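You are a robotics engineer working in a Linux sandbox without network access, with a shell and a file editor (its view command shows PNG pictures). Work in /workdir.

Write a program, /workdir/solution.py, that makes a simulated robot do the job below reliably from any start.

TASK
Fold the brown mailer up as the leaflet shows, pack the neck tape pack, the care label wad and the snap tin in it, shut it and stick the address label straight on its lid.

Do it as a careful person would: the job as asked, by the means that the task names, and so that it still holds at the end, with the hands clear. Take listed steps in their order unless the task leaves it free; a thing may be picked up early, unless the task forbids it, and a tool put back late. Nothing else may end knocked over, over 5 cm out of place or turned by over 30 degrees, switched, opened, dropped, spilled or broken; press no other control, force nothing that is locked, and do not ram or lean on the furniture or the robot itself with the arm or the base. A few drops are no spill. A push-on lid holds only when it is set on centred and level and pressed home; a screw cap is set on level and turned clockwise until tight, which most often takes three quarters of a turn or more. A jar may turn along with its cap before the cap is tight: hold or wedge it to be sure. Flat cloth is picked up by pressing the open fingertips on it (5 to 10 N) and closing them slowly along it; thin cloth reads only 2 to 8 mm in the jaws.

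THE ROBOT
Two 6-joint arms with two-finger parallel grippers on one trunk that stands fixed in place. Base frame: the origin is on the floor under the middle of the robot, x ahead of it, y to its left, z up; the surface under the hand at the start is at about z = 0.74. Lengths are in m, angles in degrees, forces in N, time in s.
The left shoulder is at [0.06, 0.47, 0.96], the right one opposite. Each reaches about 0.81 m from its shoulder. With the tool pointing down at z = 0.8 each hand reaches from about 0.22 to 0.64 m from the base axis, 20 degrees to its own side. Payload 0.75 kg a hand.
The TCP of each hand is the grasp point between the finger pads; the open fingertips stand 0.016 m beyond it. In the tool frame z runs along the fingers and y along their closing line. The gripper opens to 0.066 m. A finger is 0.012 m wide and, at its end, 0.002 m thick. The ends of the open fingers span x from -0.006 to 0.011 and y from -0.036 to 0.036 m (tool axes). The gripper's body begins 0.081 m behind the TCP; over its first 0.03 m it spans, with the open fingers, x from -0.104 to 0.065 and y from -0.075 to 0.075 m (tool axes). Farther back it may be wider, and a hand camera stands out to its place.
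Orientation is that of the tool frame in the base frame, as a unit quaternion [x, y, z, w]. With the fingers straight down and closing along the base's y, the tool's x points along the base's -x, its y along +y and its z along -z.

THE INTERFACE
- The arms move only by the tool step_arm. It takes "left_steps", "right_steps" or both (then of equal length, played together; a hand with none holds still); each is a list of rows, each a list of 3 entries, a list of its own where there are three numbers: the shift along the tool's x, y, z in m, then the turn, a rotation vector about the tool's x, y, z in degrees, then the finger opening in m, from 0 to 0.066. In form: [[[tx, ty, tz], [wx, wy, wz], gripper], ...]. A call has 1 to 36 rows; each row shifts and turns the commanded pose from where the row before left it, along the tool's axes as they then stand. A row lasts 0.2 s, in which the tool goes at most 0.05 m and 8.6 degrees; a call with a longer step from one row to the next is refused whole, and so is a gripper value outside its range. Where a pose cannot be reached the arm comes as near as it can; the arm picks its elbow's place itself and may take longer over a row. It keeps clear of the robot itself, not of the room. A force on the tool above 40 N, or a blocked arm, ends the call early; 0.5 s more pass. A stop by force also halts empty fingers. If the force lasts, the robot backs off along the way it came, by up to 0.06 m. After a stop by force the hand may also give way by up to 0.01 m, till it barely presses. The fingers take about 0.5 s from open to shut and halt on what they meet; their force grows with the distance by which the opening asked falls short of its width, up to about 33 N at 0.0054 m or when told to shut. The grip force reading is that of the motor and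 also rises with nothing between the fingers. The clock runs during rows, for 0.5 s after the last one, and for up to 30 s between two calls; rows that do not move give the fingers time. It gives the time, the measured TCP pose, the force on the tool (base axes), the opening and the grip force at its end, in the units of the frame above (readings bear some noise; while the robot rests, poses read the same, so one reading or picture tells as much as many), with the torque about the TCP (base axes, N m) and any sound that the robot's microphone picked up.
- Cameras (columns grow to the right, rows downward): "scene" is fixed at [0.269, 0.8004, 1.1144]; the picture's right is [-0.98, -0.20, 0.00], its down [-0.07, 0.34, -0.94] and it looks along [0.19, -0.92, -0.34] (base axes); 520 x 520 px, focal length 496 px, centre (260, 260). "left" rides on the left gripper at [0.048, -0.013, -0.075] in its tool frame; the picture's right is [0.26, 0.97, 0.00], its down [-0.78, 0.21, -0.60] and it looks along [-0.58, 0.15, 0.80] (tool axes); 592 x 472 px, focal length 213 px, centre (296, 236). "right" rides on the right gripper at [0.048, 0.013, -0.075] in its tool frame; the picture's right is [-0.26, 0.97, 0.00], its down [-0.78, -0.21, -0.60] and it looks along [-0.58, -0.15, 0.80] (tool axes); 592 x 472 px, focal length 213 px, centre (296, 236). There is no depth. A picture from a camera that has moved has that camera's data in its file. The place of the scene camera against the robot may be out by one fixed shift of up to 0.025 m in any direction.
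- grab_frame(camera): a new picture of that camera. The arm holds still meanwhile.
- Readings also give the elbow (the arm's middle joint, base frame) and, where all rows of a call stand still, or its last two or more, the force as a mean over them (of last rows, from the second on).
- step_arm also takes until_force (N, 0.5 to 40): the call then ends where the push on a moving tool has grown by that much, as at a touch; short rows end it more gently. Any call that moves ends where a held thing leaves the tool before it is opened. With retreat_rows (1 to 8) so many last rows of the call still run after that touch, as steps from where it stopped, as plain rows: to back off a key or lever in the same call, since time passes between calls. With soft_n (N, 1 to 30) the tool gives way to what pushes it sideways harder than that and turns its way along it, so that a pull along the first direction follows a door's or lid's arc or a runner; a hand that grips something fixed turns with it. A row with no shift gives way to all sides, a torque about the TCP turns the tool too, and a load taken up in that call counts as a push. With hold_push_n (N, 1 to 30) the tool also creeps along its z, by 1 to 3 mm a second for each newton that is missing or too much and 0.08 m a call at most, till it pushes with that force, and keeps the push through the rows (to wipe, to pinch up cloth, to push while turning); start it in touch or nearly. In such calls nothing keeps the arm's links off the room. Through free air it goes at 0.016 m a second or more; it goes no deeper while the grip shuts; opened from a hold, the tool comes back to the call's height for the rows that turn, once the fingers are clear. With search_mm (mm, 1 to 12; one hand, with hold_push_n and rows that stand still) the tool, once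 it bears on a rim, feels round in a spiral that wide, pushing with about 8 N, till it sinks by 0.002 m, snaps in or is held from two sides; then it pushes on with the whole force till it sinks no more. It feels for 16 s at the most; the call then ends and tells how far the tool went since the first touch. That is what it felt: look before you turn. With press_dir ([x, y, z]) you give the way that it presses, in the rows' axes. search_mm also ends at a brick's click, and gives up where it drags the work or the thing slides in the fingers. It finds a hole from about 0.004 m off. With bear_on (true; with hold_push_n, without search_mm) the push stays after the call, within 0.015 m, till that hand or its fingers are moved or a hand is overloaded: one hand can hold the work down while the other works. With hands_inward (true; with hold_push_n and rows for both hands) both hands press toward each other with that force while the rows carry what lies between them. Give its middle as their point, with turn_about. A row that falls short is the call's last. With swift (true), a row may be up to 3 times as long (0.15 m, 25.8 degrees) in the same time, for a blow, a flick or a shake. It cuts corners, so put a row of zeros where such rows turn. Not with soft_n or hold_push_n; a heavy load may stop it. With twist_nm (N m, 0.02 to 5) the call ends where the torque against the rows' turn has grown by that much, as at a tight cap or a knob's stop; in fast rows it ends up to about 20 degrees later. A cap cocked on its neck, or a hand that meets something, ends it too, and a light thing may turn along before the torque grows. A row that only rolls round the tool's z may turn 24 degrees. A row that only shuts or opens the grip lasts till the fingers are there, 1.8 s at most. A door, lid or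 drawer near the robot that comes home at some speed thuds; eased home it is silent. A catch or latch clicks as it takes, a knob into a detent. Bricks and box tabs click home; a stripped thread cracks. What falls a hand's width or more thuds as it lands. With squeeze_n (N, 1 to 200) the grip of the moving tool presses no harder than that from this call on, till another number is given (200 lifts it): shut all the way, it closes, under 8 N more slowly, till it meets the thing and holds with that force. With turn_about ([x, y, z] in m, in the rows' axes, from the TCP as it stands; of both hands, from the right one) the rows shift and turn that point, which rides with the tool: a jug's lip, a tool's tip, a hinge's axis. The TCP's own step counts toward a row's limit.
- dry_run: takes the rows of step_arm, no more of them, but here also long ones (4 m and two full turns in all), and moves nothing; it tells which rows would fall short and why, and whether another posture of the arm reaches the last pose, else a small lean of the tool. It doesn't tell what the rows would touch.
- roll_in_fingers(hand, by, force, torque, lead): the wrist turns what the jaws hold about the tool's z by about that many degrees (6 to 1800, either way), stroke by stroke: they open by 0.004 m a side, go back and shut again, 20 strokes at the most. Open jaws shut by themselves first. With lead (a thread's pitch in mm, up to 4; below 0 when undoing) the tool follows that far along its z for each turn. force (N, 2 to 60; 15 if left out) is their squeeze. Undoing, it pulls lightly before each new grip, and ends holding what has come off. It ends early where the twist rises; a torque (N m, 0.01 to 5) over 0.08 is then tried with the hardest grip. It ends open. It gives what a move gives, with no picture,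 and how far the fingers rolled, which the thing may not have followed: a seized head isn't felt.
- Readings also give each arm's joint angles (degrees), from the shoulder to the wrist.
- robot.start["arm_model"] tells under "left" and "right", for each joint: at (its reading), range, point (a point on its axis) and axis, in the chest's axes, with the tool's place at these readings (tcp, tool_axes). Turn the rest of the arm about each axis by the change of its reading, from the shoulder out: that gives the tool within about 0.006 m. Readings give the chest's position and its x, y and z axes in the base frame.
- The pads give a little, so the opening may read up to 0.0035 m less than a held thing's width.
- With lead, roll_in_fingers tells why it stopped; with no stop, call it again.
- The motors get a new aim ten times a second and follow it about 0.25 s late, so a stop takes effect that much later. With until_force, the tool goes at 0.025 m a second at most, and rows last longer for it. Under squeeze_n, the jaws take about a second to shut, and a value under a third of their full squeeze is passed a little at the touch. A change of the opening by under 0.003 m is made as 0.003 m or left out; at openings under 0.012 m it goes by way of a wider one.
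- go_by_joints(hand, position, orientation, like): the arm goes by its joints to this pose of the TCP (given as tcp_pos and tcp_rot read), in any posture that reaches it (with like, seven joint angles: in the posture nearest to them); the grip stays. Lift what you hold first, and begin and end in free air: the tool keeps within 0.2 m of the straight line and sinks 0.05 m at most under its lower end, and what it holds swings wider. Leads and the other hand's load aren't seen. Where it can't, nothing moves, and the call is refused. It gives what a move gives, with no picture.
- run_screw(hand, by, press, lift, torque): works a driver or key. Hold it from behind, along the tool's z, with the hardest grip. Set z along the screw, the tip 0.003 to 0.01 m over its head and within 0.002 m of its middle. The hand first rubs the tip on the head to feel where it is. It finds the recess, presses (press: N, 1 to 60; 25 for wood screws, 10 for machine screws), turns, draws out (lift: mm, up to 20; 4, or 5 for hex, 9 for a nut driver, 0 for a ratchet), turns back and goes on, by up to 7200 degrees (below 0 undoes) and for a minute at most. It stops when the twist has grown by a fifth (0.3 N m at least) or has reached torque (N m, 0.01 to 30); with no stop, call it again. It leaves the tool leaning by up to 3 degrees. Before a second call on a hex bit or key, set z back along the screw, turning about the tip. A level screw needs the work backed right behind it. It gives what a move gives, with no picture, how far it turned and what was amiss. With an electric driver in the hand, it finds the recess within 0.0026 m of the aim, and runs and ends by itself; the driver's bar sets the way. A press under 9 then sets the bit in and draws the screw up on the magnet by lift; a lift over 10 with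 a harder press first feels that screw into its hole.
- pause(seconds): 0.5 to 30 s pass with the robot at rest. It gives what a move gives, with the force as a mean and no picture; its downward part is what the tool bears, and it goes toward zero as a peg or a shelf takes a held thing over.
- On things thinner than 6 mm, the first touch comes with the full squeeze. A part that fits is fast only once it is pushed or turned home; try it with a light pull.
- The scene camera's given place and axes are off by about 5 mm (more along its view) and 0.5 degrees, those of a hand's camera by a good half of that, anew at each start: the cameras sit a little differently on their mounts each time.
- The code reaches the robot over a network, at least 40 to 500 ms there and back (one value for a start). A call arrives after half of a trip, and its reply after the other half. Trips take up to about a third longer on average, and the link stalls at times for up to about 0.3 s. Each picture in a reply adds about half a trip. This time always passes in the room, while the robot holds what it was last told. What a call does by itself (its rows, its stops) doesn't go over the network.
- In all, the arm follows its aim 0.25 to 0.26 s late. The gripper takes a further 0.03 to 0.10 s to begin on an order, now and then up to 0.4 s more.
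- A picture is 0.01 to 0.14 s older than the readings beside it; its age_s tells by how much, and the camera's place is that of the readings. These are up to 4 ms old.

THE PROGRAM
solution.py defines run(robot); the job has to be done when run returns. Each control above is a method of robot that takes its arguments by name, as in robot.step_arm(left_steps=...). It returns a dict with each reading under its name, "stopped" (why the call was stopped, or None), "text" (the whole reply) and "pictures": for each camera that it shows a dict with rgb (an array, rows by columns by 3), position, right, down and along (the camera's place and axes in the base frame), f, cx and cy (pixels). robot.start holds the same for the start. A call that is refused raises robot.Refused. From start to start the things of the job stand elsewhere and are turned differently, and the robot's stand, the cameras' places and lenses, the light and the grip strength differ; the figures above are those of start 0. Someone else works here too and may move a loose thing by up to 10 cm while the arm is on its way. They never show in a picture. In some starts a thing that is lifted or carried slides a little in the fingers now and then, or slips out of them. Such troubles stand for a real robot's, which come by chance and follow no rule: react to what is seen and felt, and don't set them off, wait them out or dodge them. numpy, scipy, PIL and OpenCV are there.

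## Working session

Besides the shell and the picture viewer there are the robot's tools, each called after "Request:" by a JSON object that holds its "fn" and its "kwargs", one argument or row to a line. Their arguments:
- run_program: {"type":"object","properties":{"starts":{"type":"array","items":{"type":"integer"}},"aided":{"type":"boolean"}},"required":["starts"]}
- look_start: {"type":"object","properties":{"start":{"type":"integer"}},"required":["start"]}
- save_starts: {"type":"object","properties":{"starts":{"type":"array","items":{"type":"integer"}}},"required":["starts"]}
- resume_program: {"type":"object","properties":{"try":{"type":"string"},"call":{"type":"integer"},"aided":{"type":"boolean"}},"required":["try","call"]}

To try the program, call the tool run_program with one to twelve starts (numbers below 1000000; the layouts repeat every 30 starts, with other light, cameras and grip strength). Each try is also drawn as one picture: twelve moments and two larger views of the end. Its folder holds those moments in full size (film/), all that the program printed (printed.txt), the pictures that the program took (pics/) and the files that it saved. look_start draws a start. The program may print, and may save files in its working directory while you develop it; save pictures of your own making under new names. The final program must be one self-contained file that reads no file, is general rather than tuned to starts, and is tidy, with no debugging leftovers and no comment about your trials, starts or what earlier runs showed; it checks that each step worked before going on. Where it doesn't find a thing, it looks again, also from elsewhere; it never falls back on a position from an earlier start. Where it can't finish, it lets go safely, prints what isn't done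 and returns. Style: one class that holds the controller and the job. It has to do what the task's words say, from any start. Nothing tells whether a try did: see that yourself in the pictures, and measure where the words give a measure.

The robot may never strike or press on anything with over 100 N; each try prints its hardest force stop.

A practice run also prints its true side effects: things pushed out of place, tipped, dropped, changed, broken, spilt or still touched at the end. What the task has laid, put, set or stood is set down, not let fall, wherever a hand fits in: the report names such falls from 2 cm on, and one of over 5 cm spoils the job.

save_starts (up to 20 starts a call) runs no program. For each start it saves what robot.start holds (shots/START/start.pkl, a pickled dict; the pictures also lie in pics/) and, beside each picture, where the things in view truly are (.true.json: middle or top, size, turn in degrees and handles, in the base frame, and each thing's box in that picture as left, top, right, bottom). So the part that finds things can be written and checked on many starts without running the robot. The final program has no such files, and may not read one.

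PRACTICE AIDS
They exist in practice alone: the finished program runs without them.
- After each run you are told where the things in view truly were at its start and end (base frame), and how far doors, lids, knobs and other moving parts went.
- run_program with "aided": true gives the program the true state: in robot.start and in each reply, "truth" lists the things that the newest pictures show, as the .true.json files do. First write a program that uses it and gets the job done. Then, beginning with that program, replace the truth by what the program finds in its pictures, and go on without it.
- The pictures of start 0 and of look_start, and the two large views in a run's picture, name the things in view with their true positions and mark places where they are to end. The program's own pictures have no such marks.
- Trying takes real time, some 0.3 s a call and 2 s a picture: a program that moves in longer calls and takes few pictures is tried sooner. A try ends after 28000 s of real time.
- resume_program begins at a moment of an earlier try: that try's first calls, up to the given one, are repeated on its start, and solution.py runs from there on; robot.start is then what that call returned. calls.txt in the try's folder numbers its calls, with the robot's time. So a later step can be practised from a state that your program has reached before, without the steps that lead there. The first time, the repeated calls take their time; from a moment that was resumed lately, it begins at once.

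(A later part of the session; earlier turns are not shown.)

```bash
cd /workdir; cat > sum.sh <<'E'
#!/bin/bash
cd /workdir; for D in $(ls -d runs/*/ | sort | tail -${1:-1}); do echo "== $D $(grep MARK $D/out.txt | awk '{printf "%s:%s ",$2,$4}') shifts=$(grep -c shift $D/out.txt)"; grep "ERROR\|SETBACK" $D/out.txt | cut -c1-250; done
E
chmod +x sum.sh; ./sum.sh 7
```

```text
== runs/099_start1/ cal:46 walls:177 lears:231 ears:297 left:382  shifts=7
ERROR Setback('the tabs of the right wall did not click home') run:1942 > go:1939 > <lambda>:1930 > roll_right_wall:1814 > finish_right_wall:1520 > finish_roll:1534 > check:1147
== runs/099_start11/ cal:44 walls:174 lears:228 ears:294 left:366 right:445 lwing:487 wings:519 packed:599 shut:648 done:710  shifts=7
== runs/099_start12/ cal:46 walls:178 lears:232 ears:298  shifts=6
ERROR Setback('the tabs of the left wall did not click home') run:1942 > go:1939 > <lambda>:1930 > perform:1809 > roll_left_wall:1510 > finish_roll:1534 > check:1147
== runs/099_start17/ cal:46 walls:176 lears:230 ears:296  shifts=6
ERROR Setback('the tabs of the left wall did not click home') run:1942 > go:1939 > <lambda>:1930 > perform:1809 > roll_left_wall:1510 > finish_roll:1534 > check:1147
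== runs/099_start2/ cal:46 walls:164 lears:206 ears:248  shifts=1
ERROR Setback('the tabs of the left wall did not click home') run:1942 > go:1939 > <lambda>:1930 > perform:1809 > roll_left_wall:1510 > finish_roll:1534 > check:1147
== runs/099_start3/ cal:46 walls:227 lears:281 ears:347 left:417 right:495 lwing:534 wings:565 packed:654 shut:706 done:769  shifts=10
== runs/099_start4/ cal:46 walls:203 lears:245 ears:311 left:393 right:473 lwing:514 wings:546 packed:637 shut:677 done:741  shifts=8
```

```bash
cd /workdir && wc -l src/*.py && cat src/e_fold.py
```

```text
  199 src/a_head.py
  250 src/b1_arm.py
  153 src/b2_room.py
  330 src/c_see.py
  117 src/c_things.py
   61 src/d_job.py
  426 src/e_fold.py
  101 src/f_lid.py
   94 src/g_pack.py
   63 src/h_label.py
   45 src/i_job.py
 1839 total

    # ---------------------------------------------------------------- small skills

    def stand_by(self, hand):
        self.reach(hand, pose((-20, 190, 170), facing(-75, 42), 66))

    def retire(self, hand):
        self.travel(hand, self.rest_aim(hand))

    def glance(self, cameras, ranges=None, **options):
        """Looks with these cameras, and updates the mailer's place and the folds that have a range."""
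        if self.rehearsal is not None:
            return
        views, box, angles = [self.look(camera) for camera in cameras], self.box, dict(self.angles)
        for seek in (False, True)[:len(cameras)]:
            if seek:
                self.seek_mailer(views)
            self.scan_folds(views, ranges or {})
            share = self.fit_mailer(views, list(ranges or {}), **{"radii": (20, 12, 6, 3, 2), **options})
            self.seen(views, ranges, share)  #D
            if share > 0.45:
                return
            self.box, self.angles = box, dict(angles)
        raise Setback("the mailer is not as it should be")

    def observe(self, ranges=None):
        for hand in HANDS:
            self.stand_by(hand)
        self.glance(HANDS, ranges)

    def wait(self, seconds):
        if self.rehearsal is None:
            self.reading = self.robot.pause(seconds=seconds)

    def check(self, done, trouble):
        if not done and self.rehearsal is None:
            raise Setback(trouble)

    def pinch(self, hand, what):
        """Shuts the fingers on one layer of card."""
        gap = self.grip(hand, 0, squeeze_n=200)
        self.say("pinch", what, gap)  #D
        self.check(1.2 < gap < 6, f"the {hand} hand missed the {what}")

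    def hold_floor(self, hand, u=-20, v=25, gap=50):
        return self.press_on(hand, pose((u, v, 3), facing(-90, 22), gap))

    def shift(self, goal):
        """Slides the mailer to a new place, and looks where it has got to."""
        self.say("shift", self.box * (1000, 1000, 1), goal * (1000, 1000, 1))  #D
        if self.angles["front"] < 45:
            self.drag_blank(goal)
        else:
            self.draw_by_wall(goal)
        self.observe()

    def easiest(self, hand, aims, goal):
        """The aim in the box frame that suits the hand best, both here and with the mailer at the goal."""
        scores = [self.comfort(hand, *(self.placed(aim, SIDE[hand], box) for box in (self.box, goal))) for aim in aims]
        best = int(np.argmax(np.minimum(scores, 18)))
        return scores[best], hand, aims[best]

    def drag_blank(self, goal):
        """Slides the flat blank under the fingertips of both hands."""
        aims = [pose((u, v, 3), facing(heading, lean)) for v in (130, 78) for u in (0, 35, -35)
                for heading in (-50, -70, -30) for lean in (20, 30)]
        paths = {}
        for hand in HANDS:
            hold = self.press_on(hand, self.easiest(hand, aims, goal)[2], 13)
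            path = [self.placed(hold, SIDE[hand], box) for box in np.linspace(self.box, goal, 5)]
            paths[hand] = [pushing(aim, *3.5 * unit(path[-1].p - path[0].p)[:2], -13) for aim in path[1:]]
        self.move(paths, speed=0.05, spin=12, free=False, wait=2)
        self.box = goal
        self.let_up(*HANDS)

    def draw_by_wall(self, goal):
        """Slides the mailer by its standing front wall."""
        aims = [self.riding(pose((-102, v, 1.5), pointing((cos(lean), -sin(lean), 0), np.array([0, 1.0, 0])), 40),
                            "front", self.angles) for v in (0, 20, 40) for lean in (15, 25, 35)]
        _, hand, hold = max((self.easiest(hand, aims, goal) for hand in HANDS), key=lambda choice: choice[0])
        self.retire(OTHER[hand])
        self.reach(hand, drawn_back(hold, 0.05))
        self.play(hand, hold, speed=0.06)
        self.pinch(hand, "front wall")
        self.slide([hand], goal)
        self.leave_wall(hand)

    def pry(self, hand, flap, u, edge, hinge, turn):
        """Sets the outer fingertip on the table beside a flap, pushes into its edge and swings it up till it stays ajar."""
        def at(v, w, inward=0.0, down=0.0, slope=0.0):
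            return pose((u, v, w), turn, 40, (0, -inward * cos(slope), -inward * sin(slope) - down), finger=1)

        def arc(angle, inward=9.0, down=0.0, radius=edge - hinge - 1.2):
            return at(hinge + radius * cos(angle), table + radius * sin(angle), inward, down, angle)

        for beside in (3, 4, 5, 3, 6):
            self.reach(hand, at(edge + 7, 45))
            self.glance([hand], radii=(10, 6, 3, 2))
            self.play(hand, at(edge + beside, 7), speed=0.06)
            self.settle(hand)
            self.play(hand, at(edge + beside, 2), at(edge + beside, 2, down=6), speed=0.02, free=False, wait=1)
            tip, axes = self.tip(hand)
            table = 1000 * (tip[2] + SIDE[hand] * axes[2, 1] * 0.02 - TABLE)
            self.play(hand, arc(0, 6, 6.5), arc(0, 8, 3), arc(0), speed=0.02, free=False, gently=True)
            self.play(hand, arc(3), *map(arc, np.linspace(10, 62, 6)), speed=0.05, free=False)
            self.play(hand, arc(57, 0, 0, edge - hinge + 20), speed=0.05, free=False)
            self.angles[flap] = 20
            self.glance([hand], {flap: (0, 45)})
            if self.angles[flap] > 10:
                return
        raise Setback(f"the {flap} flap did not lift")

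    def crease(self, hand, press, reached, angle):
        """Bears down on a wall ever harder till it lies at the angle, and gives the crease time to set."""
        for force in np.arange(9, 28, 1.5):
            self.play(hand, press(min(angle, 128 + 1.8 * force), force), speed=0.03, free=False, wait=4)
            self.say("crease", force, reached(), self.force(hand))  #D
            if reached() > angle - 1.5:
                break
        self.play(hand, press(angle, force / 2), speed=0.03, free=False)
        self.wait(10)

    # ---------------------------------------------------------------- front and back walls

    def lift_wing(self):
        self.press_on("right", pose((165, 30, 3), facing(-55, 33)), 15)
        self.pry("left", "left wing", 183, 136.3, 81.6, ry(-8) @ facing(-90, 14, -90))
        self.let_up("right")

    def on_lid(self, back, gap=0.0, **angles):
        """The left hand's pinch on the lid's edge, with the back wall at this angle."""
        return self.riding(self.lid_pinch._replace(gap=gap / 1000), "lid", {"back": back, **angles})

    def take_lid(self):
        """Pinches the lifted wing and raises the lid by it until it stays up; then pinches the lid itself."""
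        def on_wing(back, lid, wing, gap=0.0, twist=0):
            turn = pointing((-sin(15), -cos(15), 0), np.array([1.0, 0, 0])) @ rz(twist)
            return self.riding(pose((176, 104, 1.5), turn, gap), "left wing", {"back": back, "lid": lid, "left wing": wing})

        self.lid_pinch, astride = LID_PINCH, on_wing(0, 0, 55, 40, twist=22)
        self.hold_floor("right", -30)
        self.reach("left", shifted(astride, (0.004, 0.04, 0.04)))
        self.play("left", shifted(astride, (0.004, 0.034, 0)), speed=0.08)
        self.play("left", astride, speed=0.05)
        self.grip("left", 5)
        self.play("left", on_wing(6, 0, 52, 3, twist=12), on_wing(14, 0, 46), speed=0.04, free=False)
        self.pinch("left", "lid's wing")
        self.play("left", *[on_wing(back, -max(0, back - 60) / 2.5, max(20, 56 - 0.7 * back)) for back in (25, 40, 55, 70, 85, 100)],
                  speed=0.07, free=False, wait=15)
        self.snap("up", "right")  #D
        self.play("left", on_wing(80, -6, 20), on_wing(60, 0, 20), speed=0.07, free=False)
        self.grip("left", 56)
        self.angles.update({"back": 46, "left wing": 20})
        self.play("left", self.on_lid(48, 56), speed=0.05)
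        self.play("left", self.on_lid(64, 30), speed=0.05)
        self.pinch("left", "lid")
        self.angles.update({"back": 64, "lid": 0, "left wing": 4})
        self.glance(["right"], {"back": (58, 70)})
        self.let_up("right")

    def take_front(self):
        """Tips the blank up by its lid, so that the right hand can pinch the front wall."""
        self.stand_by("right")
        self.play("left", *[pushing(self.on_lid(back, lid=lid), 0, 0, -force)
                            for back, lid, force in ((82, 0, 2), (100, 0, 5), (120, -8, 6), (136, -18, 6))],
                  speed=0.08, wait=5, free=False)
        self.snap("138", "right")  #D
        self.play("left", self.on_lid(120, lid=-8, lift=5), self.on_lid(100, lift=12), self.on_lid(80, lift=20),
                  self.on_lid(60, lift=45), self.on_lid(48, lift=70), self.on_lid(36, lift=90), speed=0.1, wait=2)
        self.angles.update(back=61, floor=25, lift=90)
        self.reach("right", drawn_back(self.on_front(0, 66, slant=15), 0.06))
        if self.rehearsal is None:
            self.sight_hanging_blank()
        self.lid_pinch = self.on_panel("left", "lid")
        aim = self.on_front(0, 66, slant=10)
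        self.play("right", drawn_back(aim, 0.04), aim, speed=0.06)
        self.pinch("right", "front wall")

    def sight_hanging_blank(self):
        views = [self.look(h) for h in HANDS]
        tilt = max(range(0, 56, 3), key=lambda t: self.agreement(views, {**self.angles, "floor": t, "back": 36 + t}, self.box))
        self.angles.update(floor=tilt, back=36 + tilt)
        self.fit_mailer(views, ("floor", "back", "lift"), radii=(20, 12, 6, 3, 2))
        self.seen(views, ("floor", "back", "lift"))  #D

    def on_front(self, front, gap=0.0, slant=0.0, **angles):
        """The right hand's pinch on the front wall's edge."""
        angles = {**self.angles, **angles}
        aim, steeper = (self.riding(FRONT_PINCH, "front", {**angles, "front": front + more}) for more in (0, slant))
        return Aim(aim.p, steeper.turn, gap / 1000)

    def raise_front(self):
        """Lowers the blank onto the table while the front wall comes up."""
        tilt, back = self.angles["floor"], self.angles["back"]
        stages = [(25, 0.85 * tilt, 70), (45, 0.6 * tilt, 38), (65, 0.3 * tilt, 10), (90, 0, -1), (105, 0, -1)]
        self.play_both([self.on_lid(back, floor=t, lift=lift) for _, t, lift in stages],
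                       [self.on_front(front, floor=t, lift=lift) for front, t, lift in stages], speed=0.06, free=False)
        self.angles.update(floor=0, lift=0, front=100)

    def crease_front(self, angle):
        """Presses the front wall far over with the outer finger."""
        def press(front, force=0.0):
            spot = self.riding(pose((-102, 40, 0), DOWN), "front", {"front": front}).p * 1000
            turn = ry(np.interp(front, (90, 105, 140), (0, 12, -5))) @ facing(-90, 12)
            return pose(spot, turn, 62, (0.25 * force, 0, -force), finger=-1)

        def reached():
            tip, axes = self.tip("right")
            u, _, w = min((self.to_box(tip + way * 0.031 * axes[:, 1]) for way in (-1, 1)), key=lambda p: p[0]) - PANELS["front"].hinge
            return 180 - np.degrees(np.arctan2(w - CARD / 2, u))

        self.play("right", press(100), speed=0.06, free=False)
        self.glance(["right"], {"front": (85, 110)})
        self.play("right", press(105), press(115, 2), press(128, 5), press(138, 8), speed=0.04, free=False)
        self.angles["front"] = 138
        self.glance(["right"], {"front": (120, 150)})
        self.crease("right", press, reached, angle)
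        self.snap("front deep", "right", "left")  #D
        self.play("right", *map(press, (140, 120, 100, 85, 75)), speed=0.06)
        self.move({"right": shifted(self.aim["right"], UP * 0.06)})
        self.angles.update({"front": 90, "left front ear": -8, "right front ear": -8})
        self.stand_by("right")
        self.glance(["right"], {"front": (70, 110), "back": (45, 85)})

    def crease_back(self, angle):
        """Presses the back wall far over by the lid, which is left leaning back out of the way."""
        def press(back, force=0.0):
            return pushing(self.on_lid(back, lid=np.interp(back, (80, 100, 130, 165), (0, -7, -36, -62))), 0, 0, -force)

        def reached():
            tried = np.arange(100, 180)
            return np.interp(TABLE - self.tip("left")[0][2], [-press(back).p[2] for back in tried], tried)

        self.play("left", press(80, 3), press(90, 7), speed=0.06, free=False, wait=3)
        self.say("slip", 1000 * (self.tip("left")[0][2] - self.aim["left"].p[2]))  #D
        self.lid_pinch = shifted(self.lid_pinch, (self.tip("left")[0][2] - self.aim["left"].p[2], 0, 0))
        self.play("left", press(105, 8), press(120, 8), press(132, 8), press(141, 8), speed=0.05, free=False)
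        self.crease("left", press, reached, angle)
        self.snap("back deep", "right", "scene")  #D
        self.play("left", *[self.on_lid(b, lid=np.interp(b, (90, 165), (-30, -62)), lift=2) for b in (150, 135, 118, 104, 92)],
                  speed=0.08, free=False)
        self.grip("left", 40)
        self.move({"left": drawn_back(self.aim["left"], 0.08)})
        self.angles.update({"back": 90, "lid": -32, "left back ear": -35, "right back ear": -35})

    def raise_walls(self):
        self.lift_wing()
        self.take_lid()
        self.take_front()
        self.raise_front()
        self.crease_front(155)
        self.crease_back(168)
        self.observe({**WALLS, **{f"{hand} {wall} ear": (-60, 10) for hand in HANDS for wall in ("front", "back")}})

    # ---------------------------------------------------------------- ears and side walls

    def on_ear(self, wall, angle, gap=0.0, stand=89.0):
        """The pinch on an ear that is folded so far, with its wall standing at this angle."""
        way, name = (1 if wall == "back" else -1), f"left {wall} ear"
        lean = np.interp(angle, (0, 35, 90, 140), (33, 22, 26, 14)) if way > 0 else 0.0
        turn = pointing((-way * cos(lean), -sin(lean), 0), np.array([0.0, way, 0.0]))
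        return self.riding(pose((way * 95, 122, 1.5), turn, gap), name, {wall: stand, name: angle})

    def fold_ear(self, hand, wall):
        """Pinches an ear, turns it far round and keeps it there, so that it springs back to about square."""
        hold = partial(self.on_ear, wall)
        self.stand_by(hand)
        self.press_on(OTHER[hand], pose((0, 165, 3), facing(-30, 8), 50))
        flat = hold(0, 44, min(self.angles[wall], 90))
        start = flat._replace(p=hold(self.angles[f"{hand} {wall} ear"], 0, self.angles[wall]).p)
        self.reach(hand, drawn_back(start, 0.05))
        self.play(hand, start, flat, speed=0.08)
        self.pinch(hand, f"{wall} ear")
        self.play(hand, *map(hold, (0, 20, 40, 60, 80, 100, 120, 135, 146)), speed=0.06, free=False)
        self.wait(10)
        self.play(hand, *map(hold, (130, 110, 90)), pushing(hold(88, stand=92), 0, 0, -4), speed=0.06, free=False, wait=2)
        self.play(hand, hold(88, stand=92), free=False)
        self.leave_wall(hand, 25)
        self.angles[f"{hand} {wall} ear"] = 85
        self.let_up(OTHER[hand], back=0.09)
        self.observe({**WALLS, f"{hand} {wall} ear": (40, 110)})

    def seat_back_wall(self, hand):
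        """A back wall that leans out lifts its ears into the way of the roll; a push on an ear sets it upright."""
        astride = self.on_ear("back", 86, 26, min(self.angles["back"], 90))
        self.reach(hand, drawn_back(astride, 0.05))
        self.play(hand, astride, speed=0.06)
        self.pinch(hand, "back ear")
        self.play(hand, pushing(self.on_ear("back", 87, stand=91), 0, 0, -6), speed=0.02, free=False, wait=10)
        self.leave_wall(hand, 25)
        self.snap("seated", "scene")  #D

    def raise_side(self, hand):
        """Pries the side flap off the table, pinches its end and carries it up."""
        def fork(v, w):
            return pose((0, v, w), facing(-90, 40, -90), 40, finger=1)

        def carry(outer, curl, gap=0.0):
            aim = pose((0, 207, 1.5), rz(outer / 8) @ facing(-90, 90, -90), gap)
            return self.riding(aim, "left inner", {"left outer": outer, "left top": curl / 2, "left inner": curl / 2})

        self.pry(hand, f"{hand} inner", 0, 224.7, 160, facing(-90, 14, -90))
        self.play(hand, fork(250, 40), fork(245, 6), speed=0.08)
        self.play(hand, fork(208, 8), fork(200, 20), fork(192, 35), carry(0, 52, 40), speed=0.05)
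        self.pinch(hand, "side flap")
        self.play(hand, *[carry(*stage) for stage in ((15, 45), (30, 38), (45, 30), (60, 22), (75, 14), (85, 8))],
                  speed=0.06, free=False, wait=5)
        self.snap("raised", OTHER[hand])  #D
        self.play(hand, carry(72, 16), carry(58, 24), speed=0.06, free=False)
        self.grip(hand, 50)
        self.move({hand: drawn_back(self.aim[hand], 0.06)})
        self.angles.update({f"{hand} outer": 47, f"{hand} top": 6, f"{hand} inner": 13})

    @staticmethod
    def leading(v, w, lean, least=0.0):
        """The inner fingertip at this place, the other finger just outside the upright wall."""
        gap = max((95.5 - v) / cos(lean), (94.7 - v) * cos(lean) - (66 - w) * (sin(lean) + 1 / 16), least)
        return pose((-4, v, w), ry(np.interp(lean, (15, 33), (-12, 0))) @ facing(-90, lean, -90), min(66, gap), finger=-1)

    def rolling(self, curl, lean, radius=38):
        """The inner fingertip on the inner panel when that has come so far round."""
        return self.leading(86.3 - radius * sin(curl) + 1.5 * cos(curl), 65.5 + radius * cos(curl) + 1.5 * sin(curl), lean)

    def start_roll(self, hand):
        """Pushes the raised flap upright and its end over the ears, down between the front and back walls.

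        The fingertip keeps close to the wall's top at first, or only the second of the two creases there would fold."""
        def push(outer, top, lean, force=0.0, off=2.0):
            aim = pose((0, 173, -off), DOWN, 0, (0, 0, force))
            aim = self.riding(aim, "left inner", {"left outer": outer, "left top": top, "left inner": 15})
            return pushing(self.leading(*1000 * aim.p[1:], lean, 24), *aim.push)

        self.play(hand, self.leading(215, 140, 35, 24), speed=0.1)
        self.glance([hand], {f"{hand} outer": (30, 65), f"{hand} inner": (0, 35)})
        ajar = self.angles[f"{hand} outer"]
        self.check(ajar > 32, f"the {hand} flap did not stay up")
        lean = np.interp(ajar, (35, 50), (58, 50))
        self.play(hand, self.leading(212, 85, lean, 24), push(ajar, 5, lean, off=12), speed=0.1)
        self.play(hand, push(60, 5, 44, 1), push(75, 5, 38, 1), push(90, 5, 35, 2), speed=0.06, free=False)
        self.play(hand, *[push(90, top, 35, 4) for top in (30, 55, 80, 100, 112)], speed=0.02, free=False, wait=30)
        self.snap("creased", "scene")  #D
        self.play(hand, self.rolling(125, 27, 25), self.rolling(126, 22), speed=0.04, free=False)
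        self.snap("started", "scene", OTHER[hand])  #D
        self.angles.update({f"{hand} outer": 90, f"{hand} top": 70, f"{hand} inner": 50})

    def lock_side(self, hand):
        """Closes the roll. Leaning outward, the inner finger lifts the tabs over the floor; a light grip lets them drop."""
        self.play(hand, self.rolling(135, 15, 48), self.rolling(150, 4, 52), speed=0.04, free=False)
        for lean in (-10, -14, -18):
            self.play(hand, self.rolling(158, lean + 3, 52), self.rolling(170, lean, 49), self.rolling(180, lean, 47),
                      self.rolling(180, 0, 48), speed=0.01, spin=10, free=False, wait=2)
            for squeeze in (10, 3):
                gap = self.grip(hand, 0, wait=8, squeeze_n=squeeze)
                self.say("closed", squeeze, gap); self.snap("closed", "scene")  #D
                self.grip(hand, 15, wait=4, squeeze_n=200)
            self.snap("loose", "scene")  #D
            if self.clicks or gap < 10.5:
                break
        self.play(hand, self.rolling(150, 4, 52), self.rolling(135, 15, 48), self.rolling(110, 28), self.leading(55, 105, 33),
                  speed=0.08, free=False)
        self.angles.update({f"{hand} top": 80, f"{hand} inner": 100})

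    def press_home(self, hand):
        """Presses on top of a rolled wall, so that its tabs go right into their slots."""
        self.press_on(hand, pose((-5, 87.5, 66.5), ry(-8) @ facing(-90, 0), 44), 15, above=0.04)
        self.wait(2)
        self.snap("home", "scene")  #D
        self.let_up(hand)

    def hold_wall(self, hand):
        """Clamps a finished side wall between the fingers."""
        astride = pose((-25, 90, 41), ry(-10) @ facing(-90, 0, 90), 36)
        self.reach(hand, drawn_back(astride, 0.065))
        self.play(hand, astride, speed=0.06)
        self.settle(hand)
        gap = self.grip(hand, 0, squeeze_n=200)
        self.say("wall", hand, gap)  #D
        self.check(6.5 < gap < 11.5, f"the {hand} wall is not rolled tight")
        self.move({hand: pushing(self.aim[hand], 0, 0, -4.5)}, free=False)

    def slide(self, hands, goal):
        """Slides the mailer to a new place with the hands that are on it."""
        holds = {hand: self.on_panel(hand, "floor") for hand in hands}
        self.box = np.array(goal, float)
        self.move({hand: self.placed(hold, SIDE[hand]) for hand, hold in holds.items()}, speed=0.06, spin=15, free=False, wait=2)

    def leave_wall(self, hand, gap=34):
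        self.move({hand: pushing(self.aim[hand], 0, 0, 0)}, free=False)
        self.grip(hand, gap, squeeze_n=200)
        self.move({hand: drawn_back(self.aim[hand], 0.075)})

    def roll_left_wall(self):
        self.stand_by("right")
        self.seat_back_wall("left")
        self.stand_by("left")
        self.press_on("right", pose((5, 35, 3), facing(-30, 15, -90)))
        self.raise_side("left")
        self.start_roll("left")
        self.let_up("right", back=0.09)
        self.finish_roll("left")

    def begin_right_wall(self):
        self.stand_by("right")
        self.hold_wall("left")
        self.raise_side("right")
        self.start_roll("right")

    def finish_right_wall(self):
        self.leave_wall("left")
        self.finish_roll("right")

    def finish_roll(self, hand):
        self.stand_by(OTHER[hand])
        self.clicks = 0
        for _ in range(3):
            self.lock_side(hand)
            self.observe({"lid": (-50, 0), f"{hand} outer": (60, 90)})
            if self.angles[f"{hand} outer"] > 84:
                break
            self.reach(hand, self.leading(55, 105, 33, 66))
            self.play(hand, self.rolling(105, 29), self.rolling(122, 23), speed=0.05, free=False)
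        self.angles[f"{hand} outer"] = 90
        self.press_home(hand)
        self.check(self.clicks, f"the tabs of the {hand} wall did not click home")
        self.angles.update({f"{hand} top": 90, f"{hand} inner": 90})
        self.observe()
```

```bash
cd /workdir && cat src/a_head.py && cat src/b1_arm.py
```

```text
"""Folds a roll-end mailer, packs it, shuts it and labels it.

Lengths are in metres and angles in degrees. The box frame has its origin under
the middle of the mailer's floor, u toward the lid, v to the left and w up.
"""
import copy
import re
from collections import namedtuple
from functools import partial
from itertools import product
from operator import methodcaller

import cv2
import numpy as np
from scipy.ndimage import distance_transform_edt, map_coordinates
from scipy.spatial import cKDTree
from scipy.spatial.transform import Rotation

HANDS = ("left", "right")
SIDE = {"left": 1, "right": -1}
OTHER = {"left": "right", "right": "left"}
UP = np.array([0.0, 0.0, 1.0])
DOWN = np.diag([-1.0, 1.0, -1.0])
TABLE = 0.74
PLINTH = (0.184, 0.86)  # the robot's plinth: below this height the hands keep ahead of this x
LEAFLET = (0.62, 0.21)  # the leaflet stands beyond this x, within this y of the middle
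SUNDRIES = (0.38, -0.38, 0.8)  # other work stands beyond this x and y, up to this height
MAP_CORNER, MAP_CELL, MAP_CELLS = np.array([0.1, -0.7, TABLE]), 0.005, (140, 290, 44)
OPEN = 0.066
ROW_TIME = 0.2
NEAR = 0.02  # a camera sees nothing nearer than this

# The arm: links, joint ranges, stiffness (N m a degree) and where the fingertips end.
UPPER_ARM = np.array([0.06, 0.0, 0.3])
FOREARM = 0.3
HAND = 0.1997
TIP = 0.016
RANGES = np.array([[-172, 172], [-101, 67], [20, 175], [-172, 172], [-102, 123.5], [-172, 172]])
EASY = np.array([[-173, 173], [-102, 68], [22, 176], [-173, 173], [8, 124], [-173, 173]])
STIFFNESS = np.radians([130.0, 190.0, 230.0, 30.0, 60.0, 20.0])

# Spread of an arm's unknowns: joint zeros, joint give, joint play, camera shift and turn, foot shift and tilt.
ARM_SPREAD = np.array([1.0, 0.6, 0.6, 2.0, 2.0, 2.5] + [0.03, 0.08, 0.3, 0.3] + [0.1, 0.1]
                      + [0.0025] * 3 + [0.25] * 3 + [0.001] * 3 + [0.15] * 2)

CARD = 0.003
LID_TOP = 0.065
Aim = namedtuple("Aim", "p turn gap push", defaults=(None, (0.0, 0.0, 0.0)))
Panel = namedtuple("Panel", "parent hinge out outline")
Thing = namedtuple("Thing", "size colour")

# Length, width and height (mm) of the loose things.
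THINGS = {"neck tape pack": Thing((70, 36, 17), "olive"), "care label wad": Thing((58, 28, 18), "white"),
          "snap tin": Thing((43, 43, 18), "blue"), "board": Thing((110, 190, 8), "any"),
          "label": Thing((89, 44, 0), "white")}
FEEDER = (120, 118, 76)
FEEDER_BEHIND = 0.061  # from the middle of the label that it offers
# Each item's place across the box (mm), and its tilt as it is set down there.
BERTHS = {"neck tape pack": (-49, -18), "care label wad": (53, 18), "snap tin": (4, 0)}


def rot(vector):
    """Rotation matrix of a rotation vector in degrees."""
    return cv2.Rodrigues(np.radians(np.asarray(vector, float)))[0]


def rotvec(matrix):
    return Rotation.from_matrix(matrix).as_rotvec(degrees=True)


def rx(angle):
    return rot([angle, 0, 0])


def ry(angle):
    return rot([0, angle, 0])


def rz(angle):
    return rot([0, 0, angle])


def unit(vector):
    vector = np.asarray(vector, float)
    return vector / (np.linalg.norm(vector, axis=-1, keepdims=True) + 1e-12)


def wrap(angle, period=360.0):
    return (angle + period / 2) % period - period / 2


def facing(heading, lean=0.0, roll=0.0):
    """Tool axes: fingers down and leant toward the heading; without roll the camera is on the lower side."""
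    return rz(heading) @ ry(-lean) @ DOWN @ rz(roll)


def pointing(along, camera):
    """Tool axes from the way the fingers point and the side the camera is on."""
    z = unit(along)
    x = unit(camera - z * np.dot(camera, z))
    return np.column_stack([x, np.cross(z, x), z])


def pose(point, turn, gap=0.0, push=(0, 0, 0), finger=0):
    """An aim from millimetres: for the point between the fingertips, or for the tip of one finger (1 or -1)."""
    return Aim((np.array(point) - finger * turn[:, 1] * gap / 2) / 1000, turn, gap / 1000, np.array(push, float))


def moved(aim, turn, shift):
    return Aim(turn @ aim.p + shift, turn @ aim.turn, aim.gap, turn @ aim.push)


def pushing(aim, *force):
    return aim._replace(push=np.array(force, float))


def shifted(aim, shift):
    return aim._replace(p=aim.p + shift)


def drawn_back(aim, distance):
    return aim._replace(p=aim.p - aim.turn[:, 2] * distance, push=np.zeros(3))


def sin(angle):
    return np.sin(np.radians(angle))


def cos(angle):
    return np.cos(np.radians(angle))


def mailer_panels():
    """The blank as it lies flat: each panel's parent, hinge, way out from the hinge and outline (mm)."""
    def mirrored(half):
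        return half + [(u, -v) for u, v in half[::-1]]

    panels = {
        "floor": (None, (0, 0), (1, 0), mirrored([(-56.6, 93.2), (56.6, 93.2)])),
        "front": ("floor", (-56.6, 0), (-1, 0),
                  mirrored([(-109.3, 0.1), (-112.3, 7.3), (-119.6, 10.3), (-119.6, 90), (-56.6, 90)])),
        "back": ("floor", (56.6, 0), (1, 0), mirrored([(56.6, 90), (119.6, 90)])),
        "lid": ("back", (119.6, 0), (1, 0), mirrored([(119.6, 82.3), (229, 82.3)])),
        "tuck": ("lid", (229, 0), (1, 0), mirrored([(229, 77.6), (268.7, 77.6), (281.4, 72.3), (286.7, 59.6)])),
    }
    ear = [(59.7, 90), (59.7, 139.7), (62.7, 142.7), (101.8, 142.7), (116.8, 115.9), (116.8, 90)]
    inner = [(53.9, 163.2), (51, 224.7), (39, 224.7), (38, 227.5), (20, 227.5), (19, 224.7)]
    wing = [(122, 81.6), (126.5, 98.3), (136, 111.6), (149, 122.8), (166, 136.3), (204.2, 136.3), (223.1, 83),
            (223.1, 81.6)]
    sided = {
        "front ear": ("front", 90, [(-u, v) for u, v in ear]),
        "back ear": ("back", 90, ear),
        "outer": ("floor", 93.2, [(-58.1, 93.2), (-58.1, 156.3), (58.1, 156.3), (58.1, 93.2)]),
        "top": ("outer", 156.3, [(-53.9, 156.3), (-53.9, 163.2), (53.9, 163.2), (53.9, 156.3)]),
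        "inner": ("top", 163.2, inner + [(-u, v) for u, v in inner[::-1]]),
        "wing": ("lid", 81.6, wing),
    }
    for hand, side in SIDE.items():
        for name, (parent, hinge, outline) in sided.items():
            parent = f"{hand} {parent}" if parent in sided else parent
            panels[f"{hand} {name}"] = (parent, (0, side * hinge), (0, side), [(u, side * v) for u, v in outline])
    return {name: Panel(parent, np.array([*hinge, 500 * CARD]) / 1000, np.array([*out, 0.0]), np.array(outline) / 1000)
            for name, (parent, hinge, out, outline) in panels.items()}


def block(xs, ys, behind, step=15):
    """Points all over a block of the gripper (mm; tool axes, from the fingertips)."""
    spans = [np.linspace(a, b, max(2, round((b - a) / step) + 1)) for a, b in (xs, ys, behind)]
    return np.stack(np.meshgrid(*spans), -1).reshape(-1, 3) * (0.001, 0.001, -0.001)


def finger_edges():
    """Points along the four edges of the finger on the +y side (tool axes, from its tip)."""
    behind = np.r_[0:56:4, 60:90:8]
    width = np.interp(behind, (0, 14, 40, 55, 70), (7, 8.5, 21, 28, 24))
    faces = (behind / 16, np.interp(behind, (0, 40, 55), (2.5, 21, 25)))
    return np.vstack([np.c_[2 + side * width, face, -behind] for side in (-1, 1) for face in faces]) / 1000


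FINGER = finger_edges()
GRIPPER_BODY = np.vstack([block((-30, 30), (-75, 75), (97, 112)), block((-35, 30), (-30, 30), (125, 230), 30),
                          block((-110, -50), (-25, 25), (112, 150), 20), block((45, 65), (-25, 25), (83, 105), 20)])
PANELS = mailer_panels()
SLOTS = [np.array([(17.5, 84.6), (41.5, 84.6), (41.5, 89.3), (17.5, 89.3)]) * (su, sv) / 1000
         for su in (1, -1) for sv in (1, -1)]
# Where each hand looks at the blank from: u, v and w (mm), heading, lean and roll.
SIGHTINGS = ((100, 50, 200, 30, 0, 0), (90, -20, 110, 50, 25, 0), (40, 40, 70, 60, 12, -70), (20, 100, 100, 60, -5, -20),
             (0, 60, 80, 60, 10, 45), (80, 130, 60, 50, 15, -80), (-30, 100, 130, 70, 20, 20))
# Where each hand looks for the loose things from: x, y and heading.
LOOKOUTS = ((0.33, 0.33, 0), (0.34, 0.2, 25), (0.3, 0.44, -20), (0.33, 0.14, -10), (0.3, 0.42, 25))
WALLS = {"front": (70, 110), "back": (60, 110), "lid": (-60, 0)}
LID_PINCH = pose((170, 66, 1.5), pointing((-sin(33), -cos(33), 0), np.array([1.0, 0, 0])))
FRONT_PINCH = pose((-100, 40, 1.5), pointing((cos(12), -sin(12), 0), np.array([0, 1.0, 0])))


class Setback(Exception):
    """A step did not work and could not be mended."""


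class MailerJob:
    def __init__(self, robot):
        self.robot = robot
        self.reading = robot.start
        self.shoulder = {h: np.array(robot.start["arm_model"][h]["point"][1]) + robot.start["chest position"]
                         for h in HANDS}
        self.errors = {h: np.zeros(len(ARM_SPREAD)) for h in HANDS}
        self.mount, self.command, self.aim, self.planned = {}, {}, {}, {}
        self.slack = {h: np.zeros(6) for h in HANDS}
        self.trim = {h: np.zeros((2, 6)) for h in HANDS}
        for h in HANDS:
            p, turn = self.read_pose(h)
            picture = robot.start["pictures"][h]
            self.mount[h] = (turn.T @ (picture["position"] - p), turn.T @ self.given_axes(picture))
            self.take_over(h, OPEN)
        self.box = np.zeros(3)
        self.angles = dict.fromkeys(PANELS, 0.0)
        self.places, self.white = {}, {}
        self.clicks = 0
        self.rehearsal = None
        self.prepare_model()
        self.map_room()

    # ---------------------------------------------------------------- kinematics

    def chain(self, hand, q):
        """Joint axes, points on them, and the TCP's place and axes for these joint angles."""
        s, shoulder = -SIDE[hand], self.shoulder[hand]
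        waist = rz(s * q[0])
        upper = waist @ ry(q[1])
        fore = upper @ ry(q[2])
        elbow = shoulder + upper @ UPPER_ARM
        wrist = elbow + fore[:, 2] * FOREARM
        pitch = fore @ rz(s * q[3]) @ ry(q[4])
        turn = pitch @ rz(s * q[5])
        axes = np.array([s * UP, upper[:, 1], upper[:, 1], s * fore[:, 2], pitch[:, 1], s * turn[:, 2]])
        return axes, np.array([shoulder, shoulder, elbow, wrist, wrist, wrist]), wrist + turn[:, 2] * HAND, turn

    def solve(self, hand, p, turn, near=None):
        """Joint angles that put the TCP at one pose or many; out of reach the elbow comes out straight."""
        x, y, z = np.moveaxis(p - turn[..., 2] * HAND - self.shoulder[hand], -1, 0)
        upper, offset = np.linalg.norm(UPPER_ARM), np.arctan2(UPPER_ARM[0], UPPER_ARM[2])
        bend = np.arccos(np.clip((x * x + y * y + z * z - upper ** 2 - FOREARM ** 2) / (2 * upper * FOREARM), -1, 1))
        lean = np.arctan2(np.hypot(x, y), z) - np.arctan2(FOREARM * np.sin(bend), upper + FOREARM * np.cos(bend))
        waist = np.arctan2(y, x)
        m = Rotation.from_euler("ZY", np.stack([waist, lean + bend], -1)).inv().as_matrix() @ turn
        wrist = [np.arctan2(m[..., 1, 2], m[..., 0, 2]), np.arccos(np.clip(m[..., 2, 2], -1, 1)),
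                 np.arctan2(m[..., 2, 1], -m[..., 2, 0])]
        s = -SIDE[hand]
        q = np.degrees(np.stack([waist, lean - offset, bend + offset, *wrist], -1)) * (s, 1, 1, s, 1, s)
        if near is None:
            return q
        return min(q, wrap(q * (1, 1, 1, 1, -1, 1) + (0, 0, 0, 180, 0, 180)), key=lambda q: abs(wrap(q - near)).sum())

    def ease(self, hand, tips, turns):
        """How many degrees the arm keeps from its joint stops, a straight elbow and a straight wrist at these poses."""
        q = self.solve(hand, tips - TIP * turns[..., 2], turns)
        q -= self.joint_errors(hand, np.median(q.reshape(-1, 6), 0), self.errors[hand])
        return np.minimum(q - EASY[:, 0], EASY[:, 1] - q).min(-1)

    def load(self, hand, q):
        """The torque that the arm's own weight puts on each joint."""
        axes, points, _, turn = self.chain(hand, q)
        masses = ((1, 0.8, 0.25 * points[1] + 0.75 * points[2]), (2, 0.75, (points[2] + points[3]) / 2),
                  (4, 0.75, points[3] + 0.085 * turn[:, 2]))
        torque = np.zeros(6)
        for last, mass, middle in masses:
            arm = middle - points
            torque[:last + 1] += (9.8 * mass * (arm[:, 0] * axes[:, 1] - arm[:, 1] * axes[:, 0]))[:last + 1]
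        return torque

    def joint_errors(self, hand, q, errors):
        torque = self.load(hand, q)
        shift = errors[:6].copy()
        shift[1:5] += errors[6:10] * torque[1:5]
        shift[3:5] += errors[10:12] * np.tanh(torque[3:5] / 0.05)
        return shift

    def true_pose(self, hand, q, errors=None):
        """Where the TCP truly is at these joint readings."""
        errors = self.errors[hand] if errors is None else errors
        p, turn = self.chain(hand, q + self.joint_errors(hand, q, errors))[2:]
        tilt = rot([*errors[21:23], 0])
        return self.shoulder[hand] + errors[18:21] + tilt @ (p - self.shoulder[hand]), tilt @ turn

    def joints_for(self, hand, tip, turn, near=None):
        """The joint readings at which the fingertips truly stand there, or None. Just out of reach the tool leans."""
        errors = self.errors[hand]
        back = rot([*errors[21:23], 0]).T
        tip, turn = back @ (tip - self.shoulder[hand] - errors[18:21]), back @ turn
        for lean in range(15):
            leant = rot(lean * unit(np.cross(turn[:, 2], tip))) @ turn
            q = self.solve(hand, self.shoulder[hand] + tip - TIP * leant[:, 2], leant, near)
            q = q - self.joint_errors(hand, q, errors)
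            if np.all((q > RANGES[:, 0]) & (q < RANGES[:, 1])):
                return q
        return None

    def read_pose(self, hand):
        turn = Rotation.from_quat(self.reading[f"{hand}_tcp_rot"]).as_matrix()
        return np.array(self.reading[f"{hand}_tcp_pos"]), turn

    def joints(self, hand):
        coarse = np.delete(self.reading[f"{hand}_joint angles"], 2)
        fine = self.solve(hand, *self.read_pose(hand), coarse)
        return coarse if abs(fine - coarse).max() > 1 else (fine + coarse) / 2

    def tip(self, hand):
        """The true place of the fingertips and the tool's axes."""
        if self.rehearsal is not None:
            return self.aim[hand][:2]
        p, turn = self.true_pose(hand, self.joints(hand))
        return p + TIP * turn[:, 2], turn

    # ---------------------------------------------------------------- motion

    def send(self, rows, **options):
        if self.rehearsal is None:
            self.reading = self.robot.step_arm(**{f"{hand}_steps": steps for hand, steps in rows.items()}, **options)
            self.clicks += self.reading["text"].count("click")

    def take_over(self, hand, gap):
        """Carries on from the measured pose, which is what the robot commands after a stop."""
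        self.command[hand] = self.read_pose(hand)
        self.aim[hand] = Aim(*self.tip(hand), gap)
        self.planned[hand] = self.joints(hand)

    def jump(self, hand, tip, turn):
        """Goes by the joints to a pose in free air, which also pins down the commanded pose."""
        q = self.joints_for(hand, tip, turn)
        p, axes = self.chain(hand, q)[2:]
        self.reading = self.robot.go_by_joints(hand=hand, position=p.tolist(), like=np.insert(q, 2, 0).tolist(),
                                               orientation=Rotation.from_matrix(axes).as_quat().tolist())
        self.take_over(hand, self.aim[hand].gap)
        if not self.reading["stopped"]:
            self.command[hand] = (p, axes)

    def lead(self, hand, q, slack):
        """How far the command has to lead each joint against its friction and sag."""
        torque = self.load(hand, q)
        friction = np.array([0.19, 0.5 + 0.08 * abs(torque[1]), 0.45, 0.18, 0.27, 0.17])
        sag = np.array([0, 0.2, 0.17, 0, 0.1, 0]) + np.array([0, 0.17, 0, 0.8, 0.55, 0]) * torque
        share = (slack + 1) / 2
        return slack * friction - sag + (1 - share) * self.trim[hand][0] + share * self.trim[hand][1]

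    def give(self, hand, q, aim):
        """How far the command has to lie beyond each joint for the fingertips to push as the aim asks."""
        axes, points = self.chain(hand, q)[:2]
        return np.cross(axes, aim.p - points) @ np.asarray(aim.push) / STIFFNESS

    def rows_to(self, hand, aims, gently=False):
        """Rows of step_arm that take the hand through these aims, one row each. Gently, the lead changes sides slowly."""
        poses, q, slack, most = [], self.planned[hand], self.slack[hand], 0.25 if gently else 2
        wanted = q + self.give(hand, q, self.aim[hand])
        for aim in aims:
            before, q = q, self.joints_for(hand, aim.p, aim.turn, q)
            if q is None or abs(q - before).max() > 75:
                raise Setback(f"the {hand} hand cannot reach {np.round(aim.p, 3)}")
            before, wanted = wanted, q + self.give(hand, q, aim)
            slack = np.clip(slack + np.clip((wanted - before) / 0.08, -most, most), -1, 1)
            poses.append((*self.chain(hand, wanted + self.lead(hand, q, slack))[2:], aim.gap))
        rows, (p, turn) = [], self.command[hand]
        for goal, axes, gap in poses:
            shift, spin = turn.T @ (goal - p), rotvec(turn.T @ axes)
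            scale = max(1.0, np.linalg.norm(shift) / 0.049, np.linalg.norm(spin) / 8.5)
            rows.append([(shift / scale).tolist(), (spin / scale).tolist(), float(gap)])
            p, turn = p + turn @ shift / scale, turn @ rot(spin / scale)
        return rows, (p, turn), q, slack

    def move(self, paths, speed=0.12, spin=35.0, wait=0, free=True, carrying=False, gently=False, **options):
        """Takes the hands through their aims together, in straight lines. Returns False after a stop.

        Springy card between the fingers can look like a lost load, so that only counts when carrying."""
        paths = {h: [path] if isinstance(path, Aim) else list(path) for h, path in paths.items()}
        steps, last = {h: [] for h in paths}, {h: self.aim[h] for h in paths}
        for i in range(max(map(len, paths.values()))):
            goals = {h: path[min(i, len(path) - 1)] for h, path in paths.items()}
            turns = {h: rotvec(last[h].turn.T @ goals[h].turn) for h in paths}
            count = max(max(np.linalg.norm(goals[h].p - last[h].p) / speed, np.linalg.norm(turns[h]) / spin,
                            np.linalg.norm(np.subtract(goals[h].push, last[h].push)) / (5 if gently else 25)) for h in paths)
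            count = max(1, int(np.ceil(count / ROW_TIME - 1e-6)))
            for h, goal in goals.items():
                a, gap = last[h], last[h].gap if goal.gap is None else goal.gap
                steps[h] += [Aim(a.p + (goal.p - a.p) * t, a.turn @ rot(turns[h] * t), gap,
                                 np.add(a.push, np.subtract(goal.push, a.push) * t))
                             for t in np.arange(1, count + 1) / count]
                last[h] = steps[h][-1]
        if self.rehearsal is not None:
            self.rehearsal += [(h, aim) for h in paths for aim in steps[h][::-3]]
            self.aim.update(last)
            return True
        for h in paths:
            steps[h] += [last[h]] * wait
            self.rows_to(h, steps[h])
        first = 0
        while first < max(map(len, steps.values())):
            plans = {h: self.rows_to(h, steps[h][first:first + 36], gently) for h in paths}
            self.send({h: plan[0] for h, plan in plans.items()}, **options)
            for h, (rows, self.command[h], self.planned[h], self.slack[h]) in plans.items():
                self.aim[h] = steps[h][first + len(rows) - 1]
            if not self.reading["stopped"]:
                first += 36
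                continue
            self.after_stop(paths)
            row = re.search(r"row (\d+).*left the tool", self.reading["stopped"])
            if carrying or not row:
                return False
            first = min(first + int(row[1]), max(map(len, steps.values())) - 1)
        if free:
            for h in paths:
                self.learn_friction(h, 0.4)
        return True

    def after_stop(self, hands):
        for h in hands:
            self.take_over(h, self.aim[h].gap)

    def learn_friction(self, hand, gain):
        miss = self.planned[hand] - self.joints(hand)
        for row, way in enumerate((-1, 1)):
            driven = self.slack[hand] * way > 0.99
            self.trim[hand][row] = np.clip(self.trim[hand][row] + gain * miss * driven, -1.0, 1.0)

    def settle(self, *hands, within=0.0012, tries=3):
        """Nudges the joints until the fingertips stand at their aims."""
        for _ in range(tries):
            off = [h for h in hands if np.linalg.norm(self.tip(h)[0] - self.aim[h].p) > within]
            if not off:
                return
            for h in off:
                self.learn_friction(h, 0.5)
                self.planned[h] = self.joints(h)
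            self.move({h: self.aim[h] for h in off}, wait=1)

    def relax(self, hand):
        """Takes the lead against friction out of the command, so that the joints do not creep."""
        if self.rehearsal is None:
            self.slack[hand] = np.zeros(6)
            rows, self.command[hand] = self.rows_to(hand, [self.aim[hand]])[:2]
            self.send({hand: rows})

    def grip(self, hand, gap, wait=2, **options):
        """Works the fingers alone and returns the opening that they reach (both in millimetres)."""
        gap = gap / 1000
        self.aim[hand] = self.aim[hand]._replace(gap=gap)
        self.send({hand: [[[0, 0, 0], [0, 0, 0], gap]] * wait}, **options)
        if self.reading["stopped"] and self.rehearsal is None:
            self.after_stop([hand])
        return 1000 * self.reading[f"{hand}_finger_gap"]
```

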